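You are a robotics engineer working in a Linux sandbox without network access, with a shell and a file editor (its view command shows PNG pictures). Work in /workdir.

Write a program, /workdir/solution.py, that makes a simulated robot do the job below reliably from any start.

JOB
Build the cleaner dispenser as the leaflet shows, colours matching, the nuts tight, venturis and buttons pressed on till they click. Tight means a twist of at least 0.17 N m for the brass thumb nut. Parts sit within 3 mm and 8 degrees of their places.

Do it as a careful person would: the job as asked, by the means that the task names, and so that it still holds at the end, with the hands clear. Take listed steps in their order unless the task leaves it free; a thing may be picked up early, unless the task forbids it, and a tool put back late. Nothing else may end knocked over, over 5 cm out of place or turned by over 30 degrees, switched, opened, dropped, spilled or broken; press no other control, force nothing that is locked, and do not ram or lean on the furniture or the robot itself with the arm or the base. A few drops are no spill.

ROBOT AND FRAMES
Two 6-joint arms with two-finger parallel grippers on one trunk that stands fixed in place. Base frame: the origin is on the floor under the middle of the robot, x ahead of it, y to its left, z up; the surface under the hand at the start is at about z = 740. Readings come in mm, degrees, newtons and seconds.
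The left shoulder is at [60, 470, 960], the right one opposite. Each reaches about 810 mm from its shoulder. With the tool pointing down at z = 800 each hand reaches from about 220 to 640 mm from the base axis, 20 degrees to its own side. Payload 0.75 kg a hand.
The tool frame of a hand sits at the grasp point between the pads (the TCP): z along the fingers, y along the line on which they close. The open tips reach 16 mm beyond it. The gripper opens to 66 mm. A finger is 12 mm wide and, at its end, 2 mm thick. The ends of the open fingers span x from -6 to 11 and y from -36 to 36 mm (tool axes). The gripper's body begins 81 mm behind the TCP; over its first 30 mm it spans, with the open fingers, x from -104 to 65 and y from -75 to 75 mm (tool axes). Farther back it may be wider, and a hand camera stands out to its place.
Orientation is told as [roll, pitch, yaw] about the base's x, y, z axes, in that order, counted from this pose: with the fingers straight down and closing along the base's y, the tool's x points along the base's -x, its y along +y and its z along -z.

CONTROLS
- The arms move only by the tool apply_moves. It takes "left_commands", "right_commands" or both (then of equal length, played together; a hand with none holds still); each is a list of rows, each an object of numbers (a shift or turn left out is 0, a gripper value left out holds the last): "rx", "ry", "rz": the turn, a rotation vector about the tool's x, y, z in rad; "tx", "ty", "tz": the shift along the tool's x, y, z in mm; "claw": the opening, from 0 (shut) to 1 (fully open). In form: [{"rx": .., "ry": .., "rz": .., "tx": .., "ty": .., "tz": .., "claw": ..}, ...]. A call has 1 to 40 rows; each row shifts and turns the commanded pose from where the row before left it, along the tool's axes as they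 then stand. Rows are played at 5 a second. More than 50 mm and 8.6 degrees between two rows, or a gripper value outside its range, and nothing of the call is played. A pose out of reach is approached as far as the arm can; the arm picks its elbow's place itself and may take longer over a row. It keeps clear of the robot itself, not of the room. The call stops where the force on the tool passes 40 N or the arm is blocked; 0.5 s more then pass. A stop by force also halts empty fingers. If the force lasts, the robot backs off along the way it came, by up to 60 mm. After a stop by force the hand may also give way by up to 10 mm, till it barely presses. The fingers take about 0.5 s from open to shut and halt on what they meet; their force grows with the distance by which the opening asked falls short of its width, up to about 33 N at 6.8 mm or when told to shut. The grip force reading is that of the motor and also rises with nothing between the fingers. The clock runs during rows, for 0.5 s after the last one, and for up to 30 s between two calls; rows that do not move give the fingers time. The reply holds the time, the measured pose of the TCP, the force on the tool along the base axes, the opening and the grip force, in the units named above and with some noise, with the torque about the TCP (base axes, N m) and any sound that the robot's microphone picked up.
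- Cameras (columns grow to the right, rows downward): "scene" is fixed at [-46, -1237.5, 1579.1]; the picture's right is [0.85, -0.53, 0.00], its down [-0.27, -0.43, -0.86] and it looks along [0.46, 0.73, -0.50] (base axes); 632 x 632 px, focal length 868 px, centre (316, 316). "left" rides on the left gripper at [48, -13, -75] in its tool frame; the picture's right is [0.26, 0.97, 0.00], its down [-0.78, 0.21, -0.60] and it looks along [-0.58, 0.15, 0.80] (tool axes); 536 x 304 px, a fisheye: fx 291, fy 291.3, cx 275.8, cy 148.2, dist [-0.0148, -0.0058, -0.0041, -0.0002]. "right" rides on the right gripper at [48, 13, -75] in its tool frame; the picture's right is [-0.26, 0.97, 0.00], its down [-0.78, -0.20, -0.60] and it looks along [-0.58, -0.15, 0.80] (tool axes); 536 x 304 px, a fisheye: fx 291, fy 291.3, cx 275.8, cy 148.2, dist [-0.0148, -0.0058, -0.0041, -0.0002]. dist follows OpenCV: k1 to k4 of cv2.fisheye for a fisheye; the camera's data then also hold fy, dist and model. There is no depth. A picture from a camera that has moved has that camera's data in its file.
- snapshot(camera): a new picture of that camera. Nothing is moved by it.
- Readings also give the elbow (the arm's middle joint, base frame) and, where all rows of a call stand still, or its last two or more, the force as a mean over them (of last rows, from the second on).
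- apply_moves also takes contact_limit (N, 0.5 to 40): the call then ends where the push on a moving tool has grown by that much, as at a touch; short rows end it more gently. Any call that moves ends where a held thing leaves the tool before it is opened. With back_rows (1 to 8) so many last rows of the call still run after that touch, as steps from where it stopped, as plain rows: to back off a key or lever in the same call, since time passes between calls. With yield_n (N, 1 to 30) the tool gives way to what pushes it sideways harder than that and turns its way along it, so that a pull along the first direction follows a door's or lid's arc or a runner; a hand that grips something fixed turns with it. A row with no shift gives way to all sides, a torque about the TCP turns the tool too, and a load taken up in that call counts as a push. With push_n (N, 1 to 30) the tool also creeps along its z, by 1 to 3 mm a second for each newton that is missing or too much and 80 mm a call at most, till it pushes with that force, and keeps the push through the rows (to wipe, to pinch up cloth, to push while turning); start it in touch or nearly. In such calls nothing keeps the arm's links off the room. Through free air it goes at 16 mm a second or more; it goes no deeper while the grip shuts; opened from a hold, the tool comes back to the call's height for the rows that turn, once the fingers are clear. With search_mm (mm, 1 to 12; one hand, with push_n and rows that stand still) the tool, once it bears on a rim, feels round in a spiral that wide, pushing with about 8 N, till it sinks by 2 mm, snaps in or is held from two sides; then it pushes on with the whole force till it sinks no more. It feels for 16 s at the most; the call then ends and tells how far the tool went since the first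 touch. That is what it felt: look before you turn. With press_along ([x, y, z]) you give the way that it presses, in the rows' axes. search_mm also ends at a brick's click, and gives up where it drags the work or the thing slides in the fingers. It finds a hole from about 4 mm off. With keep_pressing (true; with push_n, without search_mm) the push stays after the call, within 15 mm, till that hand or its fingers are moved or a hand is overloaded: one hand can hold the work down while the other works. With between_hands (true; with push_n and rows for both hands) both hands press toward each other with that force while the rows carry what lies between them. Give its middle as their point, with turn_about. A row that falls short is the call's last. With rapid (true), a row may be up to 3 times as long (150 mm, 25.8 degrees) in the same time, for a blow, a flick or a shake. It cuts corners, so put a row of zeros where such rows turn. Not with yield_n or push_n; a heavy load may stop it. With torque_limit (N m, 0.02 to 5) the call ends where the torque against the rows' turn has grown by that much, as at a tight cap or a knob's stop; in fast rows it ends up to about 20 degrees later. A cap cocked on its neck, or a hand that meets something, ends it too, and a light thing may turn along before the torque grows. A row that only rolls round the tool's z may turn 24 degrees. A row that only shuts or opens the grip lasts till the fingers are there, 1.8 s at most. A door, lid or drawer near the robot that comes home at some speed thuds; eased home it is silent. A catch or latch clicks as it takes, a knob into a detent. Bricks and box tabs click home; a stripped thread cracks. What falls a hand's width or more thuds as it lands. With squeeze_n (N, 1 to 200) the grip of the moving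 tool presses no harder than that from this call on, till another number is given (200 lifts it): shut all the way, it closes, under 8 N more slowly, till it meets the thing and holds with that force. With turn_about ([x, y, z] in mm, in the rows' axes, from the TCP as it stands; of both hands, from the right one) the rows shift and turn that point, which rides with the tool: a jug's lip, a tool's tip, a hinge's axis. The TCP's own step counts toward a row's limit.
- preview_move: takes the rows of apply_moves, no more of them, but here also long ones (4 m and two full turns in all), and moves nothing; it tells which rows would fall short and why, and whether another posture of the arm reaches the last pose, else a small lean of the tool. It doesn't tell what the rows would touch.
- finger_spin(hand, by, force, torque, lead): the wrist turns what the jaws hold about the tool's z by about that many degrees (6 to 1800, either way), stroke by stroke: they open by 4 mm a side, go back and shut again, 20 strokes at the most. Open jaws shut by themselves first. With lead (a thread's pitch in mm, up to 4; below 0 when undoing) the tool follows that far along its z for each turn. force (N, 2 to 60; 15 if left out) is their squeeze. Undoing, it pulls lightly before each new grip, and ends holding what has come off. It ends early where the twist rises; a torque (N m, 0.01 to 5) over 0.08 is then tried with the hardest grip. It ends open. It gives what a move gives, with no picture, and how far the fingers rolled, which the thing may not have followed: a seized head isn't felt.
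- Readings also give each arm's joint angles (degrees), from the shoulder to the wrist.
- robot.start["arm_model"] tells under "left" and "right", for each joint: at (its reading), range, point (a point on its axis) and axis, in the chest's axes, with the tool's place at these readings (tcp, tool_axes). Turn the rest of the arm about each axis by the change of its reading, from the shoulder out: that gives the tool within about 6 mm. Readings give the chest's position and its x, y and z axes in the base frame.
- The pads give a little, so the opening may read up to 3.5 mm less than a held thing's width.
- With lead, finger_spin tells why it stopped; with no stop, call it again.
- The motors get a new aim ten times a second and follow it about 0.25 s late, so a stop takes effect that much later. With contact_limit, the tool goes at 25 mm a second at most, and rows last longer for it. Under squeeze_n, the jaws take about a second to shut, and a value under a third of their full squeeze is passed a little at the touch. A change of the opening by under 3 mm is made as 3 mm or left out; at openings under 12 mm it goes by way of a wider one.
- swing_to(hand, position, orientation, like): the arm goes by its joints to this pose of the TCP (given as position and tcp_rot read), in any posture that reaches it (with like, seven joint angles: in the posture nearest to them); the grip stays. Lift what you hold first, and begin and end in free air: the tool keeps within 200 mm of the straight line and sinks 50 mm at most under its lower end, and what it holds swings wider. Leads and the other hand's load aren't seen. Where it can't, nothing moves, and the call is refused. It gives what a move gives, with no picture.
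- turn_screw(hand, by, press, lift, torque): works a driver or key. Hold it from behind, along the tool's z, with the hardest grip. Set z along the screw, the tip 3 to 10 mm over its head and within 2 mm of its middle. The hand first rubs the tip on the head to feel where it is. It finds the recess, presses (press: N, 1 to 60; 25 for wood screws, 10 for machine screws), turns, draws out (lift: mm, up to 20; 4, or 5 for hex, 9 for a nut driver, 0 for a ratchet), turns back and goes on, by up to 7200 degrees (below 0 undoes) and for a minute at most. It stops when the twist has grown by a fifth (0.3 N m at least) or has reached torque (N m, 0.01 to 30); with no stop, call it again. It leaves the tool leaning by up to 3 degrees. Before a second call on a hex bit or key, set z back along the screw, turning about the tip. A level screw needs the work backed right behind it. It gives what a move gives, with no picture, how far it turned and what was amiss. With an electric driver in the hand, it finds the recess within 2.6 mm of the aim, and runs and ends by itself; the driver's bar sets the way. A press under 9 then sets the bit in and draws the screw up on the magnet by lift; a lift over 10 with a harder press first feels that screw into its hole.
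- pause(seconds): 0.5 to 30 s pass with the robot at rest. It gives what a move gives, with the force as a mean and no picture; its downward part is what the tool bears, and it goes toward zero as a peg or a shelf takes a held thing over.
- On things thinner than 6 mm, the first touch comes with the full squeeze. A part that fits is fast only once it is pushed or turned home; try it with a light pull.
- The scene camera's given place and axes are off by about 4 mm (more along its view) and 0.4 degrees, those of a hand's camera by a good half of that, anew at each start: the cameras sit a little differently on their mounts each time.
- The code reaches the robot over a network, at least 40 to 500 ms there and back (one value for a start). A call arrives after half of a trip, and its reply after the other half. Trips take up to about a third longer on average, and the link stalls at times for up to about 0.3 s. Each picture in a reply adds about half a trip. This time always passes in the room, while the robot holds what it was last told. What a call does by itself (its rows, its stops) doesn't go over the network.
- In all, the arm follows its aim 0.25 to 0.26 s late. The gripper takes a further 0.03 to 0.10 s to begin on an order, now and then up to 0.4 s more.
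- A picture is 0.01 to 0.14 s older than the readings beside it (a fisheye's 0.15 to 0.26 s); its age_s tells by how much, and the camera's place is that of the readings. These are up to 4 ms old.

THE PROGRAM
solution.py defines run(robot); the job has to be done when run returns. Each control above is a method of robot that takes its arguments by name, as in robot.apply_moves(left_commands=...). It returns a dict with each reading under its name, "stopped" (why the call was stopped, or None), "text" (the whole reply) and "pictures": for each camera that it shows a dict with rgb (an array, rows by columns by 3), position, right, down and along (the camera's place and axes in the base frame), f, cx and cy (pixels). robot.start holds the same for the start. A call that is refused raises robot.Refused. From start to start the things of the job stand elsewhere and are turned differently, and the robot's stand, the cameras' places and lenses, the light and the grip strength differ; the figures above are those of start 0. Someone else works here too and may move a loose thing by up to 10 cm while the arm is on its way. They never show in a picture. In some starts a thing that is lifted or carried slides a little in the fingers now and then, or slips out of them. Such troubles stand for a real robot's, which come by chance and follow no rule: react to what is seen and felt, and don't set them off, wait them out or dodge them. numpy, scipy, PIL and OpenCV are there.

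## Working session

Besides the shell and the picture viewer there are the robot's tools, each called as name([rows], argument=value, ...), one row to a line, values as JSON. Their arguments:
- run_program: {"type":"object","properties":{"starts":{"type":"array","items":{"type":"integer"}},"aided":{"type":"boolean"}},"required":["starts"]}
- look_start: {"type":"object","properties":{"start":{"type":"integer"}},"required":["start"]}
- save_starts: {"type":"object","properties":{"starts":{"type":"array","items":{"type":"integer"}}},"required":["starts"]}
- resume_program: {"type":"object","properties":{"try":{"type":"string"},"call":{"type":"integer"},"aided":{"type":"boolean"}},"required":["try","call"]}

Start 0 reads:
time: 0.0
left_position: [338.9, 101.2, 1038.2]
left_tcp_rot: [1.1, 0.8, -0.1]
left_contact_force: [0.0, -0.1, -0.5]
left_torque: [0.01, 0.06, 0.01]
left_gripper_width: 66.1
left_gripper_force: 0.1
left_joint angles: [52.9, 22.1, 0.0, 63.6, 0.0, 95.7, 52.8]
left_elbow: [160.9, 336.1, 1214.9]
right_position: [341.2, -241.2, 1058.4]
right_tcp_rot: [-0.7, 0.9, 0.2]
right_contact_force: [0.5, -0.2, -1.0]
right_torque: [0.03, -0.03, 0.01]
right_gripper_width: 66.1
right_gripper_force: 0.0
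right_joint angles: [39.1, 1.4, 0.0, 88.7, 0.0, 91.1, 38.9]
right_elbow: [112.0, -428.0, 1258.1]
chest position: [0.0, -0.2, 960.0]
chest axes: [[1.0, 0.0004, 0.0], [-0.0004, 1.0, 0.0], [0.0, 0.0, 1.0]]
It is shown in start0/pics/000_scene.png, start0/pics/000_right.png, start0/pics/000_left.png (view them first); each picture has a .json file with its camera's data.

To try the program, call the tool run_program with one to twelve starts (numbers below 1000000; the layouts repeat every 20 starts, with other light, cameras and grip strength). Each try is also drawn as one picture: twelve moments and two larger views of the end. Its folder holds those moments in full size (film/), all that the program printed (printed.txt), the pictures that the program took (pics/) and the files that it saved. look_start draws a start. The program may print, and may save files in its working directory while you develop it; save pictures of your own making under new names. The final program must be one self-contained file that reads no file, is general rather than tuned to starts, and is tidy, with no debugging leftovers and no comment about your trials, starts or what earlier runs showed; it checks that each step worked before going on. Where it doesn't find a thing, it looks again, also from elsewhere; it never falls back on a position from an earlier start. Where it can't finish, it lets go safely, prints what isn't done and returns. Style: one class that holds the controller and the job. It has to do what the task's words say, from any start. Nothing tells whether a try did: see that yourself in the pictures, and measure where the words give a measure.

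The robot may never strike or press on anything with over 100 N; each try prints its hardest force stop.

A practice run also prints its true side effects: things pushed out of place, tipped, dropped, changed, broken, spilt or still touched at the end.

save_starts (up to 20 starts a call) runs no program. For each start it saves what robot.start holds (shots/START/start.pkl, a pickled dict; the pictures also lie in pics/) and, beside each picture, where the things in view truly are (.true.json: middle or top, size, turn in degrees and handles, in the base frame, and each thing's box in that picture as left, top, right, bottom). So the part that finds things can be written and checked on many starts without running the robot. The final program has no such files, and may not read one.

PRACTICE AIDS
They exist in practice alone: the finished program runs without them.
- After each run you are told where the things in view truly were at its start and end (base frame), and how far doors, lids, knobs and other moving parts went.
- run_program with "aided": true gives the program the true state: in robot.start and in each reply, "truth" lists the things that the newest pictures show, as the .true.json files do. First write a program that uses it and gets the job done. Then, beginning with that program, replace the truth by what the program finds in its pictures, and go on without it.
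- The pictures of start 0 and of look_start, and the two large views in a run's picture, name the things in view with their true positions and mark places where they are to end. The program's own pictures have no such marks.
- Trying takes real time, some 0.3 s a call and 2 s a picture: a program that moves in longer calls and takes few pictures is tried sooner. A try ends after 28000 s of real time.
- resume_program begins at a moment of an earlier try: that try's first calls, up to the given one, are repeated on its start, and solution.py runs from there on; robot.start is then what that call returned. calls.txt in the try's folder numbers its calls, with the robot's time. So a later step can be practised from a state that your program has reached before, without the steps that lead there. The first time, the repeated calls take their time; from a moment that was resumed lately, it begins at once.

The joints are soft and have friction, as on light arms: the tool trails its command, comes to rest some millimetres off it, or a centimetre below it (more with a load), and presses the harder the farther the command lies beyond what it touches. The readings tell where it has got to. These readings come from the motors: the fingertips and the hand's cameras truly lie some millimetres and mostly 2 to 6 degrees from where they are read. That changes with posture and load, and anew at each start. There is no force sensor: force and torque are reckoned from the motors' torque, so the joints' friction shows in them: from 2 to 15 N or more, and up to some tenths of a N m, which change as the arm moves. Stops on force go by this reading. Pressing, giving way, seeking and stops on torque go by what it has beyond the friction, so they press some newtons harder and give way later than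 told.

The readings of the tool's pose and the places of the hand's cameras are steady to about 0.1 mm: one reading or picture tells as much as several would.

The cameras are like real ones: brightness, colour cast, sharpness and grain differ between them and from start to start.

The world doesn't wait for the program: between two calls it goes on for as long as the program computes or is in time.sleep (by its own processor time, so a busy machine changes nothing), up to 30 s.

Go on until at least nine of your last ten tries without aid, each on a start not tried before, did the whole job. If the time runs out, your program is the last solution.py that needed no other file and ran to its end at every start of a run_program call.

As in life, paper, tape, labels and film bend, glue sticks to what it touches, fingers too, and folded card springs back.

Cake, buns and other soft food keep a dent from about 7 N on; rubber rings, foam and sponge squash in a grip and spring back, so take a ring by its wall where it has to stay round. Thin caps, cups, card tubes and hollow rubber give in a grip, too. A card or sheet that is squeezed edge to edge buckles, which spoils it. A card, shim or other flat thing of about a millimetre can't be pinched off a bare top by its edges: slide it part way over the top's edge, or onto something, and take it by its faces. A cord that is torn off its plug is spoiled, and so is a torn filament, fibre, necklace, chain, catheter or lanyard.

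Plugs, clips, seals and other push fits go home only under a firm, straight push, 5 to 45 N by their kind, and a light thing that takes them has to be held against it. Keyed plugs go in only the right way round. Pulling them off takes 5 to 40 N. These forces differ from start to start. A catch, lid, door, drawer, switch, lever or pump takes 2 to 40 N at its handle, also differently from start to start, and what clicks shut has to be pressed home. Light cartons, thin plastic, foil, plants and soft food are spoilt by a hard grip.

```bash
cd /workdir; ls -laR . | head -50; nproc; free -g; python3 -c "import cv2, scipy, numpy; print(cv2.__version__, scipy.__version__, numpy.__version__)"; for f in start0/pics/*.json; do echo $f; cat $f; echo; done
```

```text
.:
total 16
drwxr-xr-x  4 agent agent 4096 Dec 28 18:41 .
drwxr-xr-x 22 root  root  4096 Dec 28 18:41 ..
drwxr-xr-x  2 agent agent 4096 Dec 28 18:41 pics
drwxr-xr-x  3 agent agent 4096 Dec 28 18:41 start0

./pics:
total 8
drwxr-xr-x 2 agent agent 4096 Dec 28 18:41 .
drwxr-xr-x 4 agent agent 4096 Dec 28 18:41 ..

./start0:
total 12
drwxr-xr-x 3 agent agent 4096 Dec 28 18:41 .
drwxr-xr-x 4 agent agent 4096 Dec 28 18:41 ..
drwxr-xr-x 2 agent agent 4096 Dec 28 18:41 pics

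./start0/pics:
total 1112
drwxr-xr-x 2 agent agent   4096 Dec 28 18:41 .
drwxr-xr-x 3 agent agent   4096 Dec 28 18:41 ..
-rw-r--r-- 1 agent agent    271 Jan  1  1970 000_left.json
-rw-r--r-- 1 agent agent 220858 Jan  1  1970 000_left.png
-rw-r--r-- 1 agent agent    278 Jan  1  1970 000_right.json
-rw-r--r-- 1 agent agent 242640 Jan  1  1970 000_right.png
-rw-r--r-- 1 agent agent    198 Jan  1  1970 000_scene.json
-rw-r--r-- 1 agent agent 648518 Jan  1  1970 000_scene.png
2
               total        used        free      shared  buff/cache   available
Mem:               3           0           3           0           0           3
Swap:              0           0           0
4.12.0 1.16.1 2.3.5
start0/pics/000_left.json
{"position": [292.6, 87.8, 1113.0], "right": [-0.2531, 0.9672, 0.0217], "down": [0.784, 0.1919, 0.5905], "along": [0.567, 0.1664, -0.8068], "f": 291.0, "cx": 275.8, "cy": 148.2, "fy": 291.3, "dist": [-0.0148, -0.0058, -0.0041, -0.0002], "model": "fisheye", "age_s": 0.19}
start0/pics/000_right.json
{"position": [294.6, -227.0, 1133.7], "right": [0.2531, 0.9673, -0.0162], "down": [0.7853, -0.1956, 0.5874], "along": [0.5651, -0.1614, -0.8091], "f": 291.0, "cx": 275.8, "cy": 148.2, "fy": 291.3, "dist": [-0.0148, -0.0058, -0.0041, -0.0002], "model": "fisheye", "age_s": 0.204}
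start0/pics/000_scene.json
{"position": [-46.0, -1237.5, 1579.1], "right": [0.8491, -0.5282, 0.0], "down": [-0.2658, -0.4273, -0.8642], "along": [0.4565, 0.7338, -0.5032], "f": 868.2, "cx": 316.0, "cy": 316.0, "age_s": 0.047}
```

View /workdir/start0/pics/000_scene.png

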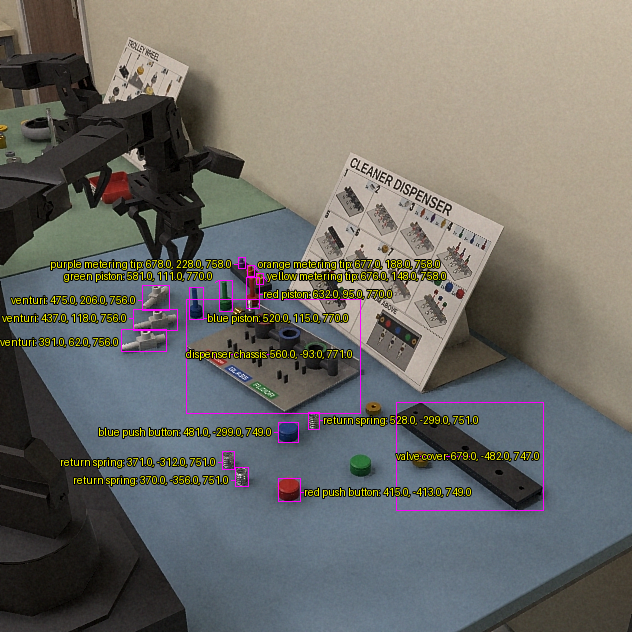

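View /workdir/start0/pics/000_right.png

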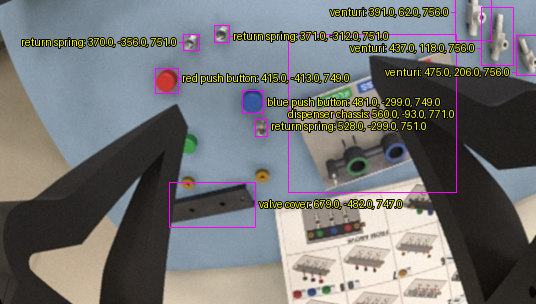

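View /workdir/start0/pics/000_left.png

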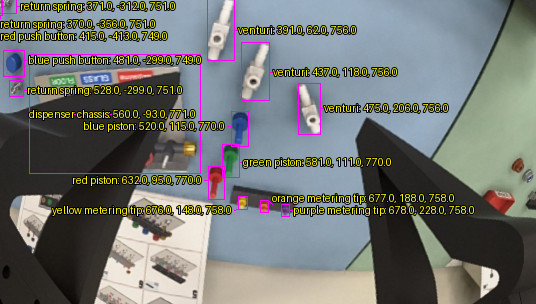

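save_starts(starts=[0,1,2,3,4,5,6,7,8,9,10,11,12,13,14,15,16,17,18,19])

```text
shots/0: start.pkl, pics/000_scene.true.json, pics/000_right.true.json, pics/000_left.true.json
shots/1: start.pkl, pics/000_scene.true.json, pics/000_right.true.json, pics/000_left.true.json
shots/2: start.pkl, pics/000_scene.true.json, pics/000_right.true.json, pics/000_left.true.json
shots/3: start.pkl, pics/000_scene.true.json, pics/000_right.true.json, pics/000_left.true.json
shots/4: start.pkl, pics/000_scene.true.json, pics/000_right.true.json, pics/000_left.true.json
shots/5: start.pkl, pics/000_scene.true.json, pics/000_right.true.json, pics/000_left.true.json
shots/6: start.pkl, pics/000_scene.true.json, pics/000_right.true.json, pics/000_left.true.json
shots/7: start.pkl, pics/000_scene.true.json, pics/000_right.true.json, pics/000_left.true.json
shots/8: start.pkl, pics/000_scene.true.json, pics/000_right.true.json, pics/000_left.true.json
shots/9: start.pkl, pics/000_scene.true.json, pics/000_right.true.json, pics/000_left.true.json
shots/10: start.pkl, pics/000_scene.true.json, pics/000_right.true.json, pics/000_left.true.json
shots/11: start.pkl, pics/000_scene.true.json, pics/000_right.true.json, pics/000_left.true.json
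shots/12: start.pkl, pics/000_scene.true.json, pics/000_right.true.json, pics/000_left.true.json
shots/13: start.pkl, pics/000_scene.true.json, pics/000_right.true.json, pics/000_left.true.json
shots/14: start.pkl, pics/000_scene.true.json, pics/000_right.true.json, pics/000_left.true.json
shots/15: start.pkl, pics/000_scene.true.json, pics/000_right.true.json, pics/000_left.true.json
shots/16: start.pkl, pics/000_scene.true.json, pics/000_right.true.json, pics/000_left.true.json
shots/17: start.pkl, pics/000_scene.true.json, pics/000_right.true.json, pics/000_left.true.json
shots/18: start.pkl, pics/000_scene.true.json, pics/000_right.true.json, pics/000_left.true.json
shots/19: start.pkl, pics/000_scene.true.json, pics/000_right.true.json, pics/000_left.true.json
```

look_start(start=1)

```text
time: 0.0
left_position: [328.7, 712.8, 1014.5]
left_tcp_rot: [-0.9, 1.3, 0.1]
left_contact_force: [-0.6, 0.5, 0.2]
left_torque: [-0.05, 0.07, -0.02]
left_gripper_width: 66.1
left_gripper_force: 0.1
left_joint angles: [-42.0, 2.2, 0.0, 96.1, -0.2, 83.3, -41.9]
left_elbow: [112.9, 517.1, 1258.1]
right_position: [370.3, -191.9, 989.3]
right_tcp_rot: [-0.8, 0.9, 0.2]
right_contact_force: [1.3, -0.7, -0.4]
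right_torque: [0.01, -0.03, -0.02]
right_gripper_width: 66.1
right_gripper_force: 0.0
right_joint angles: [41.8, 12.9, 0.0, 86.7, 0.0, 81.6, 41.6]
right_elbow: [153.0, -386.1, 1238.9]
chest position: [-0.0, -0.1, 959.9]
chest axes: [[1.0, 0.0, 0.0], [0.0, 1.0, 0.0], [0.0, 0.0, 1.0]]
pictures: runs/002_start1/pics/000_scene.png, runs/002_start1/pics/000_right.png, runs/002_start1/pics/000_left.png
```

```bash
cd /workdir; ls -R shots/0 runs | head -40; cat shots/0/pics/000_scene.true.json; echo; python3 -c "
import pickle
s=pickle.load(open('shots/0/start.pkl','rb'))
for k,v in s.items():
    if k=='pictures':
        for c,p in v.items(): print(c,{kk:(vv if kk!='rgb' else vv.shape) for kk,vv in p.items()})
    else: print(k,v)
"
```

```text
runs:
002_start1

runs/002_start1:
pics

runs/002_start1/pics:
000_left.json
000_left.png
000_right.json
000_right.png
000_scene.json
000_scene.png

shots/0:
pics
start.pkl

shots/0/pics:
000_left.json
000_left.png
000_left.true.json
000_right.json
000_right.png
000_right.true.json
000_scene.json
000_scene.png
000_scene.true.json
{"time_s": 0.0, "things": [{"name": "dispenser chassis", "centre": [560.0, -93.0, 771.0], "size": [286.0, 170.0, 63.0], "yaw": -79.0, "tilt": 0, "foot_top_z": [740.0, 803.0], "box": [186, 299, 360, 413]}, {"name": "red piston", "centre": [632.0, 95.0, 770.0], "size": [24.0, 24.0, 60.0], "yaw": 80.0, "tilt": 0, "foot_top_z": [740.0, 800.0], "box": [246, 277, 259, 308]}, {"name": "yellow metering tip", "centre": [676.0, 148.0, 758.0], "size": [15.0, 15.0, 31.0], "yaw": 89.0, "tilt": 0, "foot_top_z": [743.0, 774.0], "box": [256, 273, 263, 284]}, {"name": "return spring", "centre": [371.0, -312.0, 751.0], "size": [17.0, 16.0, 22.0], "yaw": 88.0, "tilt": 0, "foot_top_z": [740.0, 761.0], "box": [222, 451, 234, 469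]}, {"name": "blue piston", "centre": [520.0, 115.0, 770.0], "size": [24.0, 24.0, 60.0], "yaw": 84.0, "tilt": 0, "foot_top_z": [740.0, 800.0], "box": [189, 287, 203, 319]}, {"name": "purple metering tip", "centre": [678.0, 228.0, 758.0], "size": [15.0, 15.0, 31.0], "yaw": 89.0, "tilt": 0, "foot_top_z": [743.0, 774.0], "box": [238, 257, 245, 268]}, {"name": "return spring", "centre": [528.0, -299.0, 751.0], "size": [17.0, 16.0, 22.0], "yaw": 90.0, "tilt": 0, "foot_top_z": [740.0, 761.0], "box": [308, 412, 319, 429]}, {"name": "green piston", "centre": [581.0, 111.0, 770.0], "size": [24.0, 24.0, 60.0], "yaw": 85.0, "tilt": 0, "foot_top_z": [740.0, 800.0], "box": [219, 280, 232, 311]}, {"name": "orange metering tip", "centre": [677.0, 188.0, 758.0], "size": [15.0, 15.0, 31.0], "yaw": 89.0, "tilt": 0, "foot_top_z": [743.0, 774.0], "box": [247, 265, 254, 276]}, {"name": "return spring", "centre": [370.0, -356.0, 751.0], "size": [17.0, 16.0, 22.0], "yaw": 64.0, "tilt": 0, "foot_top_z": [740.0, 761.0], "box": [235, 467, 248, 486]}, {"name": "valve cover", "centre": [679.0, -482.0, 747.0], "size": [252.0, 52.0, 15.0], "yaw": -86.0, "tilt": 0, "foot_top_z": [740.0, 755.0], "box": [396, 402, 543, 510]}, {"name": "venturi", "centre": [391.0, 62.0, 756.0], "size": [20.0, 81.0, 32.0], "yaw": -94.0, "tilt": 0, "foot_top_z": [740.0, 772.0], "box": [121, 329, 166, 351]}, {"name": "red push button", "centre": [415.0, -413.0, 749.0], "size": [31.0, 31.0, 18.0], "yaw": 101.0, "tilt": 0, "foot_top_z": [740.0, 758.0], "box": [278, 478, 300, 501]}, {"name": "venturi", "centre": [437.0, 118.0, 756.0], "size": [20.0, 81.0, 32.0], "yaw": -96.0, "tilt": 0, "foot_top_z": [740.0, 772.0], "box": [133, 309, 177, 330]}, {"name": "blue push button", "centre": [481.0, -299.0, 749.0], "size": [31.0, 31.0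, 18.0], "yaw": 74.0, "tilt": 0, "foot_top_z": [740.0, 758.0], "box": [278, 422, 298, 442]}, {"name": "venturi", "centre": [475.0, 206.0, 756.0], "size": [20.0, 81.0, 32.0], "yaw": -55.0, "tilt": 0, "foot_top_z": [740.0, 772.0], "box": [142, 285, 169, 310]}]}
stopped None
text time: 0.0
left_position: [338.9, 101.2, 1038.2]
left_tcp_rot: [1.1, 0.8, -0.1]
left_contact_force: [0.0, -0.1, -0.5]
left_torque: [0.01, 0.06, 0.01]
left_gripper_width: 66.1
left_gripper_force: 0.1
left_joint angles: [52.9, 22.1, 0.0, 63.6, 0.0, 95.7, 52.8]
left_elbow: [160.9, 336.1, 1214.9]
right_position: [341.2, -241.2, 1058.4]
right_tcp_rot: [-0.7, 0.9, 0.2]
right_contact_force: [0.5, -0.2, -1.0]
right_torque: [0.03, -0.03, 0.01]
right_gripper_width: 66.1
right_gripper_force: 0.0
right_joint angles: [39.1, 1.4, 0.0, 88.7, 0.0, 91.1, 38.9]
right_elbow: [112.0, -428.0, 1258.1]
chest position: [0.0, -0.2, 960.0]
chest axes: [[1.0, 0.0004, 0.0], [-0.0004, 1.0, 0.0], [0.0, 0.0, 1.0]]
time 0.0
left_position [338.9, 101.2, 1038.2]
left_tcp_rot [1.1, 0.8, -0.1]
left_contact_force [0.0, -0.1, -0.5]
left_torque [0.01, 0.06, 0.01]
left_gripper_width 66.1
left_gripper_force 0.1
left_joint angles [52.9, 22.1, 0.0, 63.6, 0.0, 95.7, 52.8]
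left_elbow [160.9, 336.1, 1214.9]
right_position [341.2, -241.2, 1058.4]
right_tcp_rot [-0.7, 0.9, 0.2]
right_contact_force [0.5, -0.2, -1.0]
right_torque [0.03, -0.03, 0.01]
right_gripper_width 66.1
right_gripper_force 0.0
right_joint angles [39.1, 1.4, 0.0, 88.7, 0.0, 91.1, 38.9]
right_elbow [112.0, -428.0, 1258.1]
chest position [0.0, -0.2, 960.0]
chest axes [[1.0, 0.0004, 0.0], [-0.0004, 1.0, 0.0], [0.0, 0.0, 1.0]]
scene {'position': array([  -46. , -1237.5,  1579.1]), 'right': array([ 0.8491, -0.5282,  0.    ]), 'down': array([-0.2658, -0.4273, -0.8642]), 'along': array([ 0.4565,  0.7338, -0.5032]), 'f': 868.2, 'cx': 316.0, 'cy': 316.0, 'age_s': 0.047, 'rgb': (632, 632, 3)}
right {'position': array([ 294.6, -227. , 1133.7]), 'right': array([ 0.2531,  0.9673, -0.0162]), 'down': array([ 0.7853, -0.1956,  0.5874]), 'along': array([ 0.5651, -0.1614, -0.8091]), 'f': 291.0, 'cx': 275.8, 'cy': 148.2, 'fy': 291.3, 'dist': array([-0.0148, -0.0058, -0.0041, -0.0002]), 'model': 'fisheye', 'age_s': 0.204, 'rgb': (304, 536, 3)}
left {'position': array([ 292.6,   87.8, 1113. ]), 'right': array([-0.2531,  0.9672,  0.0217]), 'down': array([0.784 , 0.1919, 0.5905]), 'along': array([ 0.567 ,  0.1664, -0.8068]), 'f': 291.0, 'cx': 275.8, 'cy': 148.2, 'fy': 291.3, 'dist': array([-0.0148, -0.0058, -0.0041, -0.0002]), 'model': 'fisheye', 'age_s': 0.19, 'rgb': (304, 536, 3)}
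arm_model {'left': {'at': [52.91, 22.13, 0.0, 63.59, -0.01, 95.66, 52.75], 'range': [[-175.0, 175.0], [-104.0, 70.0], [0.0, 0.0], [2.0, 178.0], [-175.0, 175.0], [-105.0, 126.0], [-175.0, 175.0]], 'point': [[60.0, 470.0, -48.1], [60.0, 470.0, 0.0], [60.0, 470.0, 0.0], [161.4, 335.8, 255.5], [281.7, 176.7, 270.4], [341.8, 97.2, 277.8], [340.3, 99.2, 173.1]], 'axis': [[0.0, 0.0, -1.0], [0.7977, 0.603, 0.0], [0.0, 0.0, 0.0], [0.7977, 0.603, 0.0], [-0.6014, 0.7955, -0.0746], [0.7977, 0.603, 0.0001], [0.0145, -0.0194, 0.9997]], 'slides': [False, False, False, False, False, False, False], 'tcp': [339.0, 101.1, 78.2], 'tool_axes': [[-0.9999, 0.0019, 0.0137], [0.0022, 0.9998, 0.0193], [-0.0137, 0.0194, -0.9997]]}, 'right': {'at': [39.12, 1.37, 0.0, 88.73, 0.03, 91.09, 38.87], 'range': [[-175.0, 175.0], [-104.0, 70.0], [0.0, 0.0], [2.0, 178.0], [-175.0, 175.0], [-105.0, 126.0], [-175.0, 175.0]], 'point': [[60.0, -470.0, -48.0], [60.0, -470.0, 0.0], [60.0, -470.0, 0.0], [111.7, -427.9, 298.5], [266.9, -301.7, 298.2], [344.5, -238.7, 298.0], [342.8, -240.0, 193.3]], 'axis': [[0.0, 0.0, 1.0], [-0.6309, 0.7759, 0.0], [0.0, 0.0, 0.0], [-0.6309, 0.7759, 0.0], [0.7759, 0.6309, -0.0017], [-0.6309, 0.7759, 0.0004], [-0.0164, -0.0128, -0.9998]], 'slides': [False, False, False, False, False, False, False], 'tcp': [341.3, -241.2, 98.3], 'tool_axes': [[-0.9999, -0.0034, 0.0157], [-0.0036, 0.9999, -0.0127], [-0.0156, -0.0128, -0.9998]]}}
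```

View /workdir/runs/002_start1/pics/000_scene.png

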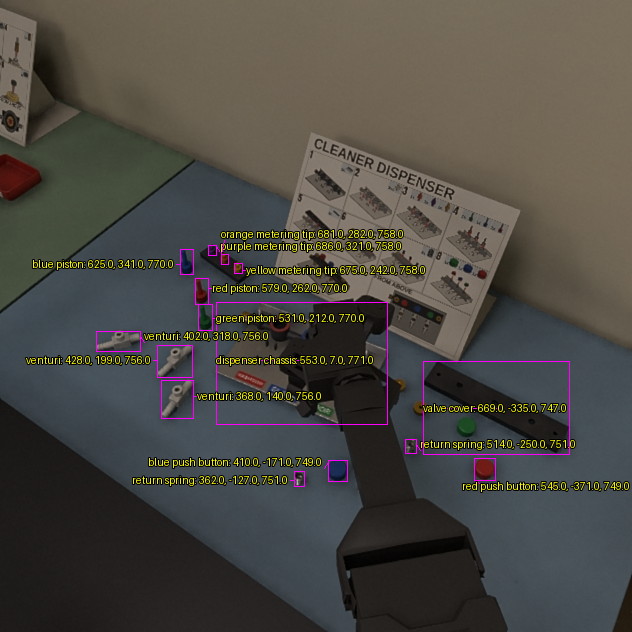

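```bash
cd /workdir; mkdir -p my; cat > my/sheet.py <<'E'
import pickle, numpy as np, cv2
from PIL import Image
S=[pickle.load(open(f'shots/{i}/start.pkl','rb')) for i in range(20)]
for k in range(0,20,6):
    ims=[S[i]['pictures']['scene']['rgb'] for i in range(k,min(k+6,20))]
    while len(ims)<6: ims.append(np.zeros_like(ims[0]))
    Image.fromarray(np.vstack([np.hstack(ims[:3]),np.hstack(ims[3:])])).save(f'my/scene_{k}.png')
for i,s in enumerate(S):
    p=s['pictures']['scene']
    print(i,p['position'],p['along'],p['f'],p['rgb'].shape,s['left_position'],s['right_position'],s['chest position'], s['pictures']['left']['f'], s['pictures']['right']['f'])
E
python3 my/sheet.py
```

```text
0 [  -46.  -1237.5  1579.1] [ 0.4565  0.7338 -0.5032] 868.2 (632, 632, 3) [338.9, 101.2, 1038.2] [341.2, -241.2, 1058.4] [0.0, -0.2, 960.0] 291.0 291.0
1 [ -15.6 -408.4 1718. ] [ 0.5336  0.3514 -0.7693] 640.2 (632, 632, 3) [328.7, 712.8, 1014.5] [370.3, -191.9, 989.3] [-0.0, -0.1, 959.9] 291.0 291.0
2 [ 199.9  -64.6 1960.2] [ 0.2864 -0.0011 -0.9581] 701.3 (632, 632, 3) [329.9, 709.5, 966.5] [332.2, -119.0, 976.9] [-0.1, 0.1, 959.9] 291.0 291.0
3 [ 120.1  628.7 1811. ] [ 0.3416 -0.5342 -0.7733] 851.9 (632, 632, 3) [334.1, 706.1, 995.9] [372.3, -187.5, 981.0] [-0.0, -0.2, 960.1] 291.0 291.0
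4 [ 231.4 -939.2 1229.9] [ 0.3832  0.8372 -0.3903] 682.5 (632, 632, 3) [325.2, 718.4, 1069.1] [270.8, -100.1, 1057.2] [0.1, 0.2, 960.0] 291.0 291.0
5 [  64.9 -759.2 1500.5] [ 0.5318  0.5999 -0.5978] 711.9 (632, 632, 3) [337.1, 703.4, 1019.1] [260.3, -126.7, 1082.3] [-0.1, -0.1, 960.0] 291.0 291.0
6 [ 288.3 -643.7 1640.8] [ 0.3003  0.5734 -0.7623] 712.1 (632, 632, 3) [337.3, 104.8, 994.3] [370.9, -190.1, 981.6] [-0.0, 0.1, 960.2] 291.0 291.0
7 [  267.2 -1054.   1141.9] [ 0.3045  0.9015 -0.3075] 655.7 (632, 632, 3) [352.1, 681.8, 965.8] [377.3, -177.6, 998.6] [0.0, -0.0, 959.9] 291.0 291.0
8 [  59.   700.7 1923.2] [ 0.3263 -0.5313 -0.7818] 867.3 (632, 632, 3) [324.0, 143.1, 1012.7] [373.4, -185.8, 994.2] [0.1, 0.0, 960.2] 291.0 291.0
9 [   70.4 -1308.8  1393.3] [ 0.3701  0.8364 -0.4042] 868.2 (632, 632, 3) [348.8, 53.2, 1009.3] [416.8, -242.4, 1019.2] [-0.0, -0.0, 959.9] 291.0 291.0
10 [  66.4 -645.5 1950.6] [ 0.3322  0.4657 -0.8202] 834.3 (632, 632, 3) [327.2, 135.4, 1037.7] [369.1, -193.9, 979.7] [0.1, -0.0, 960.0] 291.0 291.0
11 [ 183.1 -736.  1568.2] [ 0.3879  0.6196 -0.6824] 744.0 (632, 632, 3) [333.8, 708.8, 1043.9] [309.0, -171.7, 1067.0] [0.0, -0.1, 960.0] 291.0 291.0
12 [-102.3 -836.4 1818.1] [ 0.4826  0.5565 -0.6763] 829.1 (632, 632, 3) [333.1, 118.1, 1020.8] [368.9, -195.5, 1007.5] [-0.2, 0.1, 960.0] 291.0 291.0
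13 [ 240.8  475.1 1664.1] [ 0.271  -0.475  -0.8372] 597.0 (632, 632, 3) [322.7, 144.2, 1030.2] [357.9, -215.2, 1021.5] [0.2, -0.1, 960.0] 291.0 291.0
14 [  55.9 -706.  1458.6] [ 0.4826  0.6384 -0.5996] 632.0 (632, 632, 3) [330.3, 709.7, 974.6] [313.0, -164.3, 1043.4] [0.0, -0.1, 960.1] 291.0 291.0
15 [  46.  -722.1 2002.2] [ 0.3455  0.5044 -0.7913] 846.2 (632, 632, 3) [335.6, 110.5, 1028.7] [332.1, -118.0, 1001.4] [0.0, -0.0, 959.9] 291.0 291.0
16 [ -25.3 -834.3 1203.4] [ 0.6121  0.6859 -0.3936] 633.3 (632, 632, 3) [416.5, 765.2, 983.2] [361.5, -209.5, 1011.1] [0.2, -0.1, 960.1] 291.0 291.0
17 [ 145.2 -862.5 1388.6] [ 0.4413  0.7282 -0.5245] 684.1 (632, 632, 3) [393.4, 137.3, 953.4] [373.7, -185.8, 997.2] [-0.1, -0.0, 959.8] 291.0 291.0
18 [  97.   649.3 1795.6] [ 0.3327 -0.5454 -0.7693] 814.7 (632, 632, 3) [338.5, 703.0, 1061.6] [324.7, -139.4, 1045.1] [0.0, -0.0, 960.2] 291.0 291.0
19 [ 176.3 -753.  1548. ] [ 0.3329  0.6626 -0.671 ] 682.2 (632, 632, 3) [330.7, 708.3, 972.5] [306.6, -176.8, 1074.2] [-0.1, 0.1, 960.2] 291.0 291.0
```

View /workdir/my/scene_0.png

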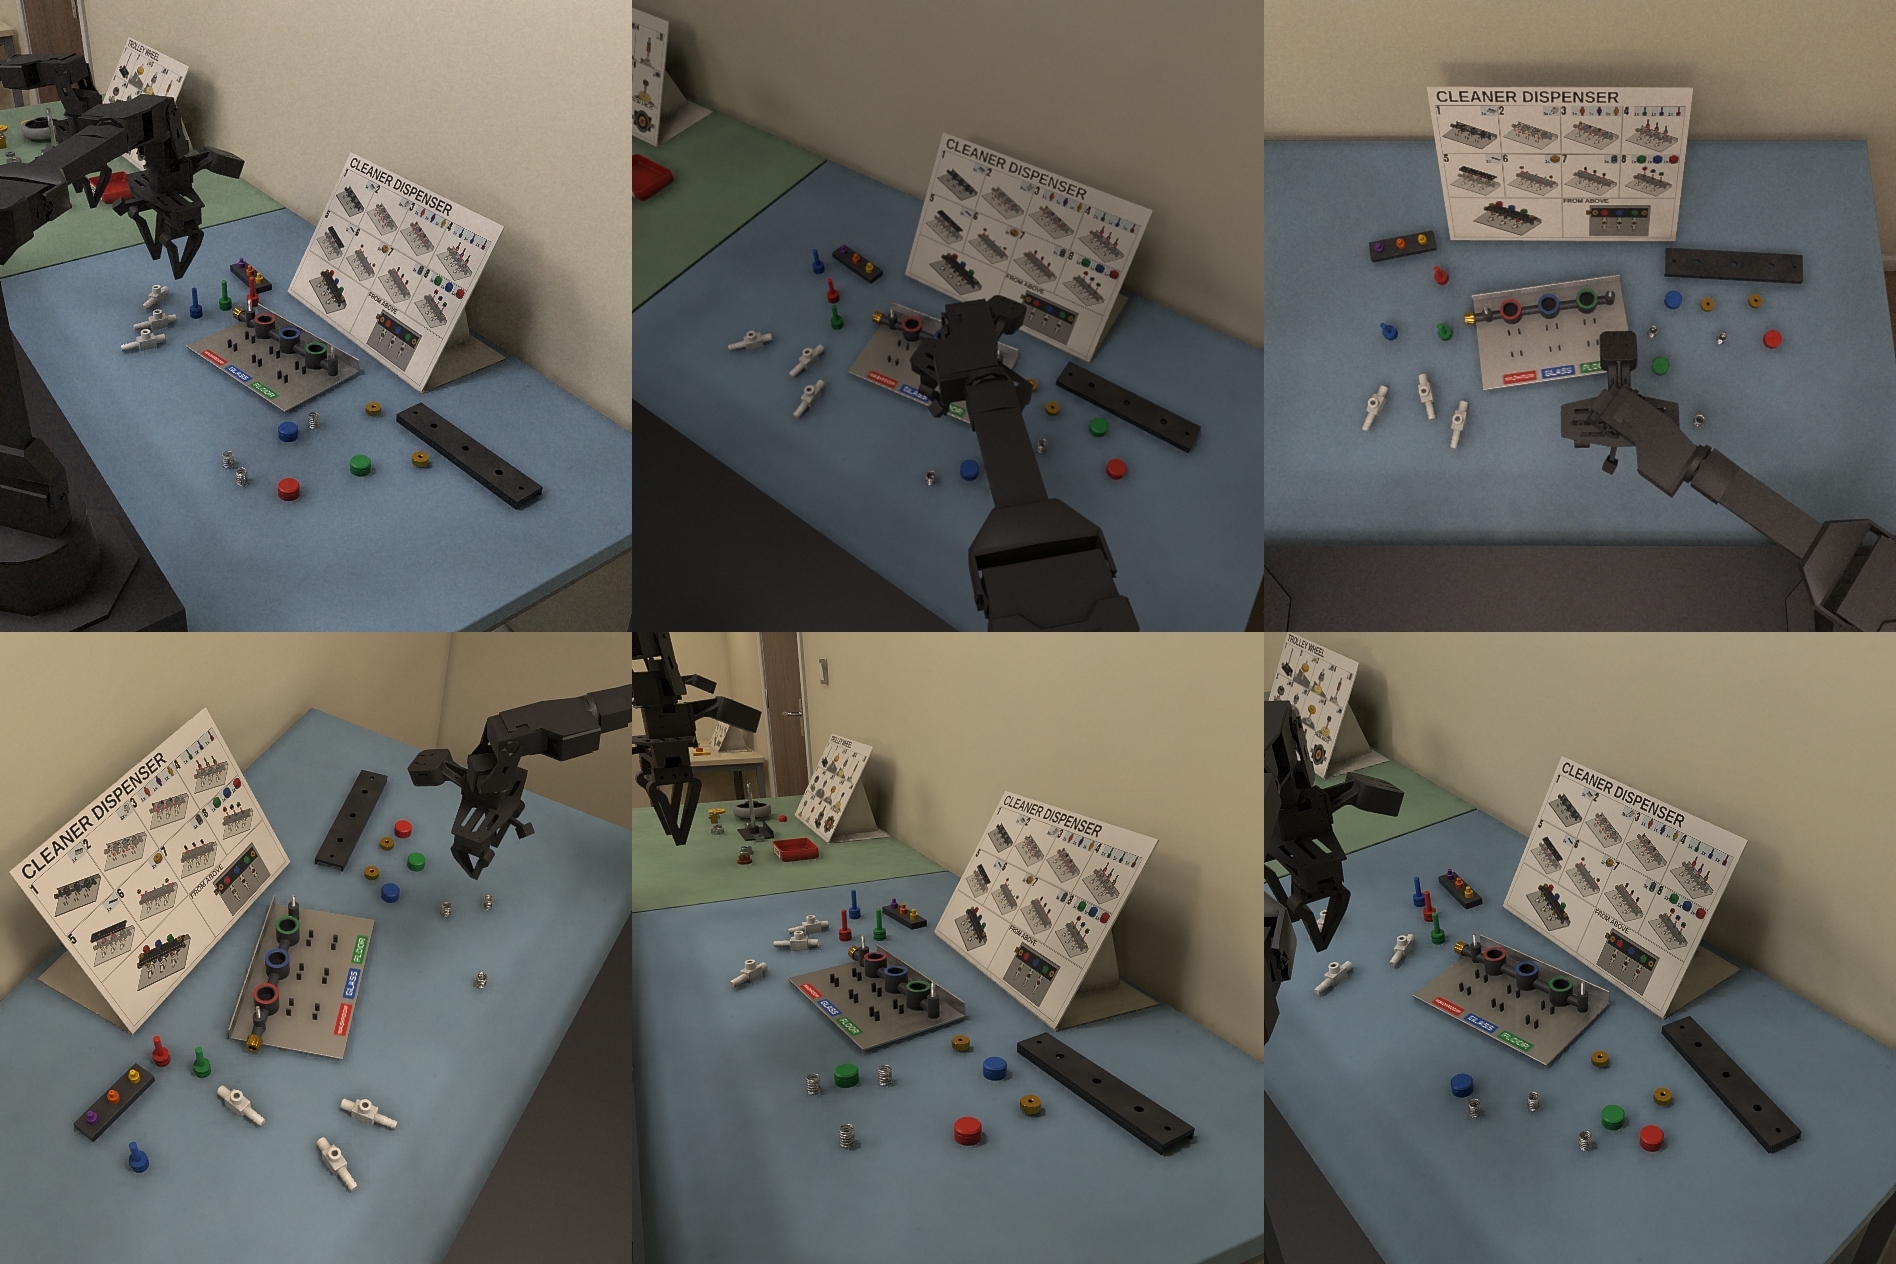

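```bash
cd /workdir; cat > my/truth.py <<'E'
import json, numpy as np
def truth(i):
    T={}
    for c in ['scene','left','right']:
        for t in json.load(open(f'shots/{i}/pics/000_{c}.true.json'))['things']:
            T[(t['name'],tuple(t['centre']))]=t
    return list(T.values())
if __name__=='__main__':
    import collections
    A=collections.defaultdict(list)
    for i in range(20):
        for t in truth(i):
            A[t['name']].append(t['centre']+[t['yaw']]+t['size']+t['foot_top_z'])
            ex=set(t)-{'name','centre','size','yaw','tilt','foot_top_z','box'}
            if ex: print(t)
    for k,v in A.items():
        v=np.array(v); print(k,len(v),v.min(0),v.max(0))
    print(np.array(A['dispenser chassis'])[:,:4])
    print(np.array(A['venturi'])[:,:4].T)
    print(np.array(A['valve cover'])[:,:4].T)
E
python3 my/truth.py; python3 -c "
from PIL import Image
im=Image.open('shots/2/pics/000_scene.png').crop((150,75,440,250)).resize((1740,1050),Image.LANCZOS); im.save('my/a.png')"
```

```text
dispenser chassis 20 [ 506.  -96.  771. -111.  286.  170.   63.  740.  803.] [568.   7. 771. -70. 286. 170.  63. 740. 803.]
red piston 20 [495.  95. 770.  61.  24.  24.  60. 740. 800.] [723. 291. 770. 128.  24.  24.  60. 740. 800.]
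yellow metering tip 20 [639. 148. 758.  55.  15.  15.  31. 743. 774.] [713. 258. 758. 115.  15.  15.  31. 743. 774.]
return spring 60 [ 327. -481.  751.   51.   17.   16.   22.  740.  761.] [ 599. -120.  751.  129.   17.   16.   22.  740.  761.]
blue piston 20 [456. 115. 770.  55.  24.  24.  60. 740. 800.] [626. 357. 770. 125.  24.  24.  60. 740. 800.]
purple metering tip 20 [651. 228. 758.  55.  15.  15.  31. 743. 774.] [728. 335. 758. 115.  15.  15.  31. 743. 774.]
green piston 20 [510.  99. 770.  59.  24.  24.  60. 740. 800.] [682. 241. 770. 125.  24.  24.  60. 740. 800.]
orange metering tip 20 [648. 188. 758.  55.  15.  15.  31. 743. 774.] [705. 296. 758. 115.  15.  15.  31. 743. 774.]
valve cover 20 [ 659. -482.  747. -104.  252.   52.   15.  740.  755.] [ 711. -317.  747.  -78.  252.   52.   15.  740.  755.]
venturi 60 [ 358.    6.  756. -126.   20.   81.   32.  740.  772.] [554. 369. 756. -47.  20.  81.  32. 740. 772.]
red push button 20 [ 404. -448.  749.   60.   31.   31.   18.  740.  758.] [ 599. -246.  749.  125.   31.   31.   18.  740.  758.]
blue push button 20 [ 402. -299.  749.   61.   31.   31.   18.  740.  758.] [ 599. -144.  749.  117.   31.   31.   18.  740.  758.]
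[[ 560.  -93.  771.  -79.]
 [ 553.    7.  771.  -82.]
 [ 536.   -5.  771.  -82.]
 [ 559.  -23.  771.  -70.]
 [ 520.  -13.  771.  -81.]
 [ 563.  -31.  771.  -76.]
 [ 544.  -44.  771.  -85.]
 [ 562.  -93.  771.  -98.]
 [ 563.  -21.  771. -105.]
 [ 568.  -96.  771.  -73.]
 [ 534.  -23.  771.  -89.]
 [ 551.   -1.  771. -111.]
 [ 510.   -9.  771. -108.]
 [ 546.  -12.  771. -104.]
 [ 545.  -18.  771.  -75.]
 [ 553.  -18.  771.  -98.]
 [ 506.   -6.  771. -108.]
 [ 507.  -54.  771. -105.]
 [ 527.  -26.  771. -103.]
 [ 546.  -32.  771.  -87.]]
[[ 391.  437.  475.  368.  428.  402.  422.  374.  401.  359.  358.  515.
   359.  462.  503.  498.  374.  432.  405.  461.  449.  488.  379.  502.
   378.  500.  554.  382.  378.  480.  506.  403.  438.  513.  517.  383.
   413.  520.  531.  361.  398.  406.  478.  464.  465.  359.  419.  534.
   481.  476.  480.  504.  396.  516.  434.  436.  489.  456.  478.  477.]
 [  62.  118.  206.  140.  199.  318.  204.  147.  294.  124.  209.  208.
   134.  236.  306.  185.  192.  346.  175.  239.  338.   94.   74.  141.
   159.  233.  369.    6.   72.  201.  192.  205.  291.  203.  262.  303.
   200.  214.  356.   86.  234.  331.  209.  273.  356.   85.  264.  366.
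   206.  262.  358.  179.  168.  360.  181.  252.  338.  161.  263.  356.]
 [ 756.  756.  756.  756.  756.  756.  756.  756.  756.  756.  756.  756.
   756.  756.  756.  756.  756.  756.  756.  756.  756.  756.  756.  756.
   756.  756.  756.  756.  756.  756.  756.  756.  756.  756.  756.  756.
   756.  756.  756.  756.  756.  756.  756.  756.  756.  756.  756.  756.
   756.  756.  756.  756.  756.  756.  756.  756.  756.  756.  756.  756.]
 [ -94.  -96.  -55.  -84.  -94. -126.  -74. -101. -111.  -83. -114.  -97.
   -51. -111.  -84.  -54.  -67.  -65.  -58.  -92.  -69.  -97.  -93.  -90.
   -92.  -90.  -76. -112.  -88. -110.  -47.  -75.  -63. -108.  -85. -114.
   -97. -111.  -95.  -86.  -91.  -53.  -87.  -96.  -78.  -87. -112.  -70.
   -71. -102.  -56.  -89.  -97.  -74.  -73. -112.  -94. -117.  -72.  -64.]]
[[ 679.  669.  666.  684.  693.  691.  667.  668.  659.  703.  661.  662.
   664.  667.  662.  662.  700.  711.  674.  669.]
 [-482. -335. -344. -375. -371. -377. -353. -454. -361. -457. -317. -366.
  -384. -329. -327. -354. -366. -367. -357. -335.]
 [ 747.  747.  747.  747.  747.  747.  747.  747.  747.  747.  747.  747.
   747.  747.  747.  747.  747.  747.  747.  747.]
 [ -86.  -90.  -93.  -78.  -82. -104.  -85.  -87.  -92.  -92.  -91.  -94.
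   -86.  -93.  -88.  -92. -100.  -88.  -85.  -90.]]
```

View /workdir/my/a.png

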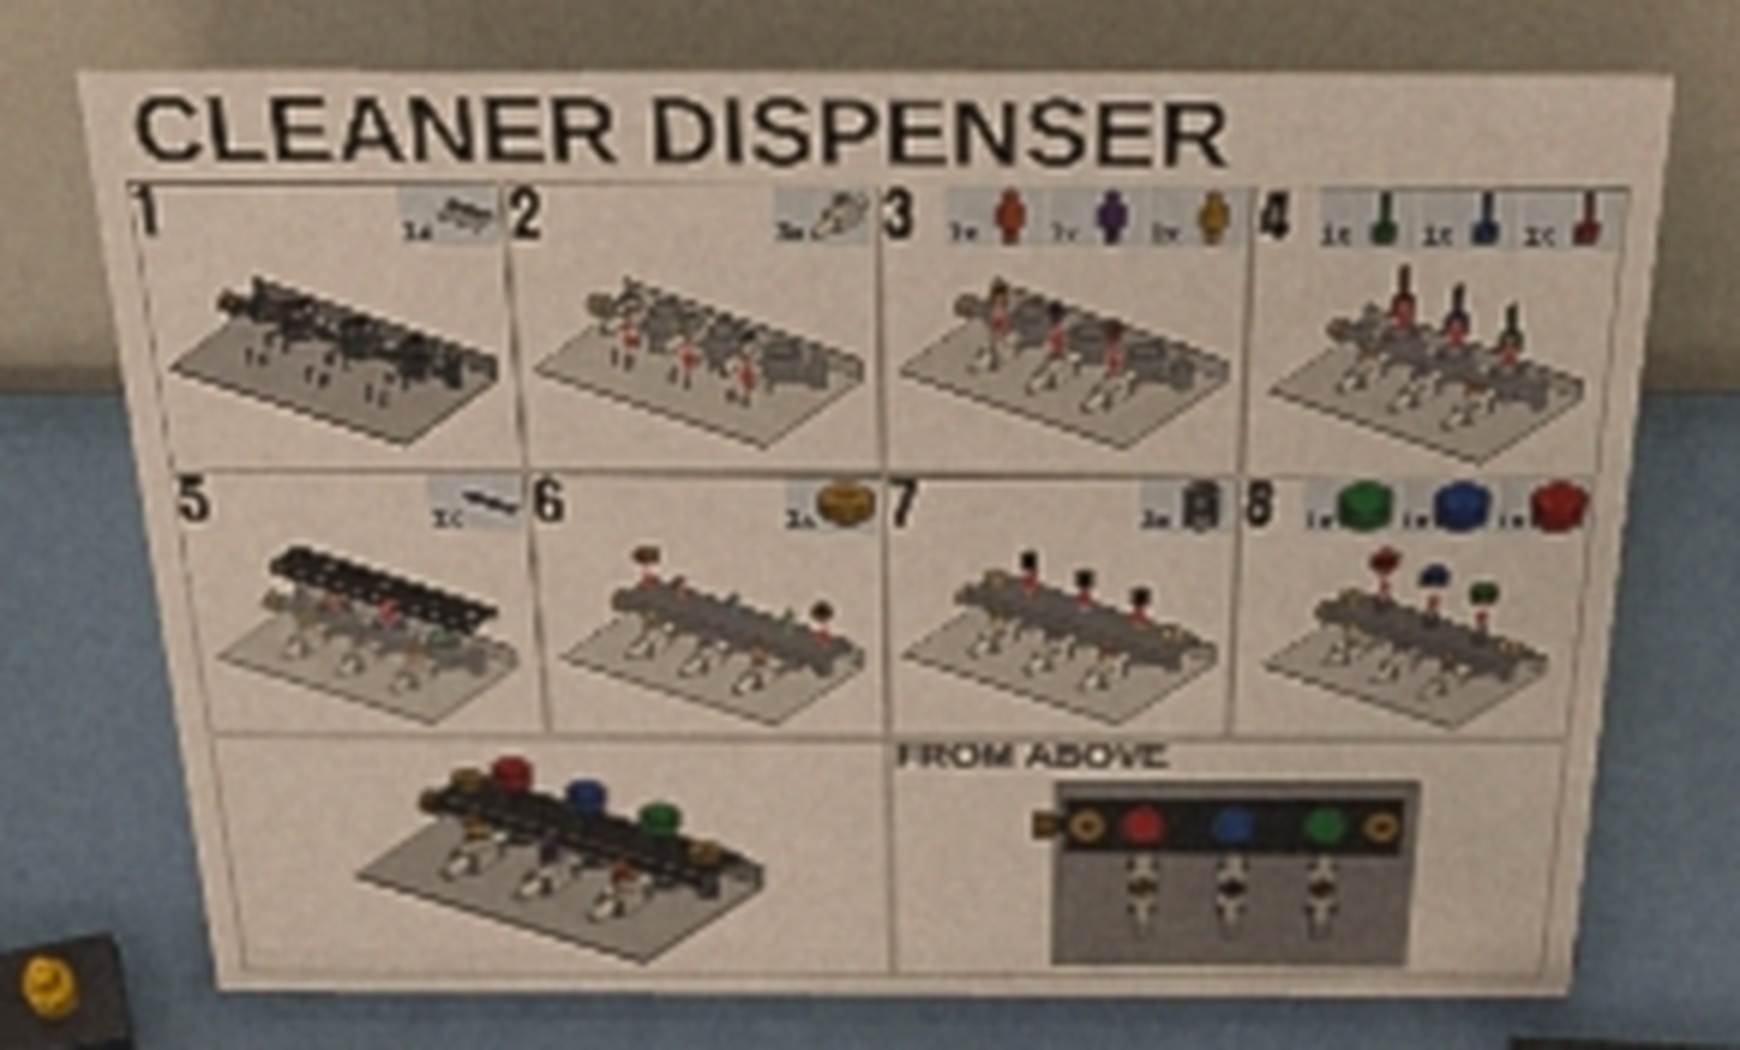

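```bash
cd /workdir; cat > solution.py <<'E'
import numpy as np, time, os, sys
from scipy.spatial.transform import Rotation as Rot
R0=np.diag([-1.,1,-1])
def rpy(a): return Rot.from_euler('xyz',a,degrees=True).as_matrix()@R0
def run(robot):
    print(os.getcwd(), os.listdir('.'), sys.path, [a for a in dir(robot)])
    print(os.path.exists('/workdir/my/truth.py'))
    s=robot.start
    t=time.time()
    r=robot.apply_moves(right_commands=[dict(tx=-10)]*5)
    print(time.time()-t, r.keys(), type(r['pictures']), list(r['pictures'].keys())); print(r['text'])
    r=robot.apply_moves(right_commands=[dict(tx=0)]*2); print(r['text'])
    r=robot.apply_moves(right_commands=[dict(tx=0)]*2); print(r['right_position'],r['right_tcp_rot'])
    for k in range(5):
        r=robot.apply_moves(right_commands=[dict(ty=1)]); print(r['time'],r['right_position'],r['right_tcp_rot'])
    t=time.time()
    r=robot.snapshot(camera='right'); print(time.time()-t, r.keys(), r['text'])
    r=robot.preview_move(right_commands=[dict(tx=-300,tz=200)]); print(r)
    r=robot.swing_to(hand='right',position=[500,-150,950],orientation=[0,-30,20]); print(r['text'])
    r=robot.snapshot(camera='right')
    r=robot.pause(seconds=1); print(r['text'])
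E
```

```text
(no output)
```

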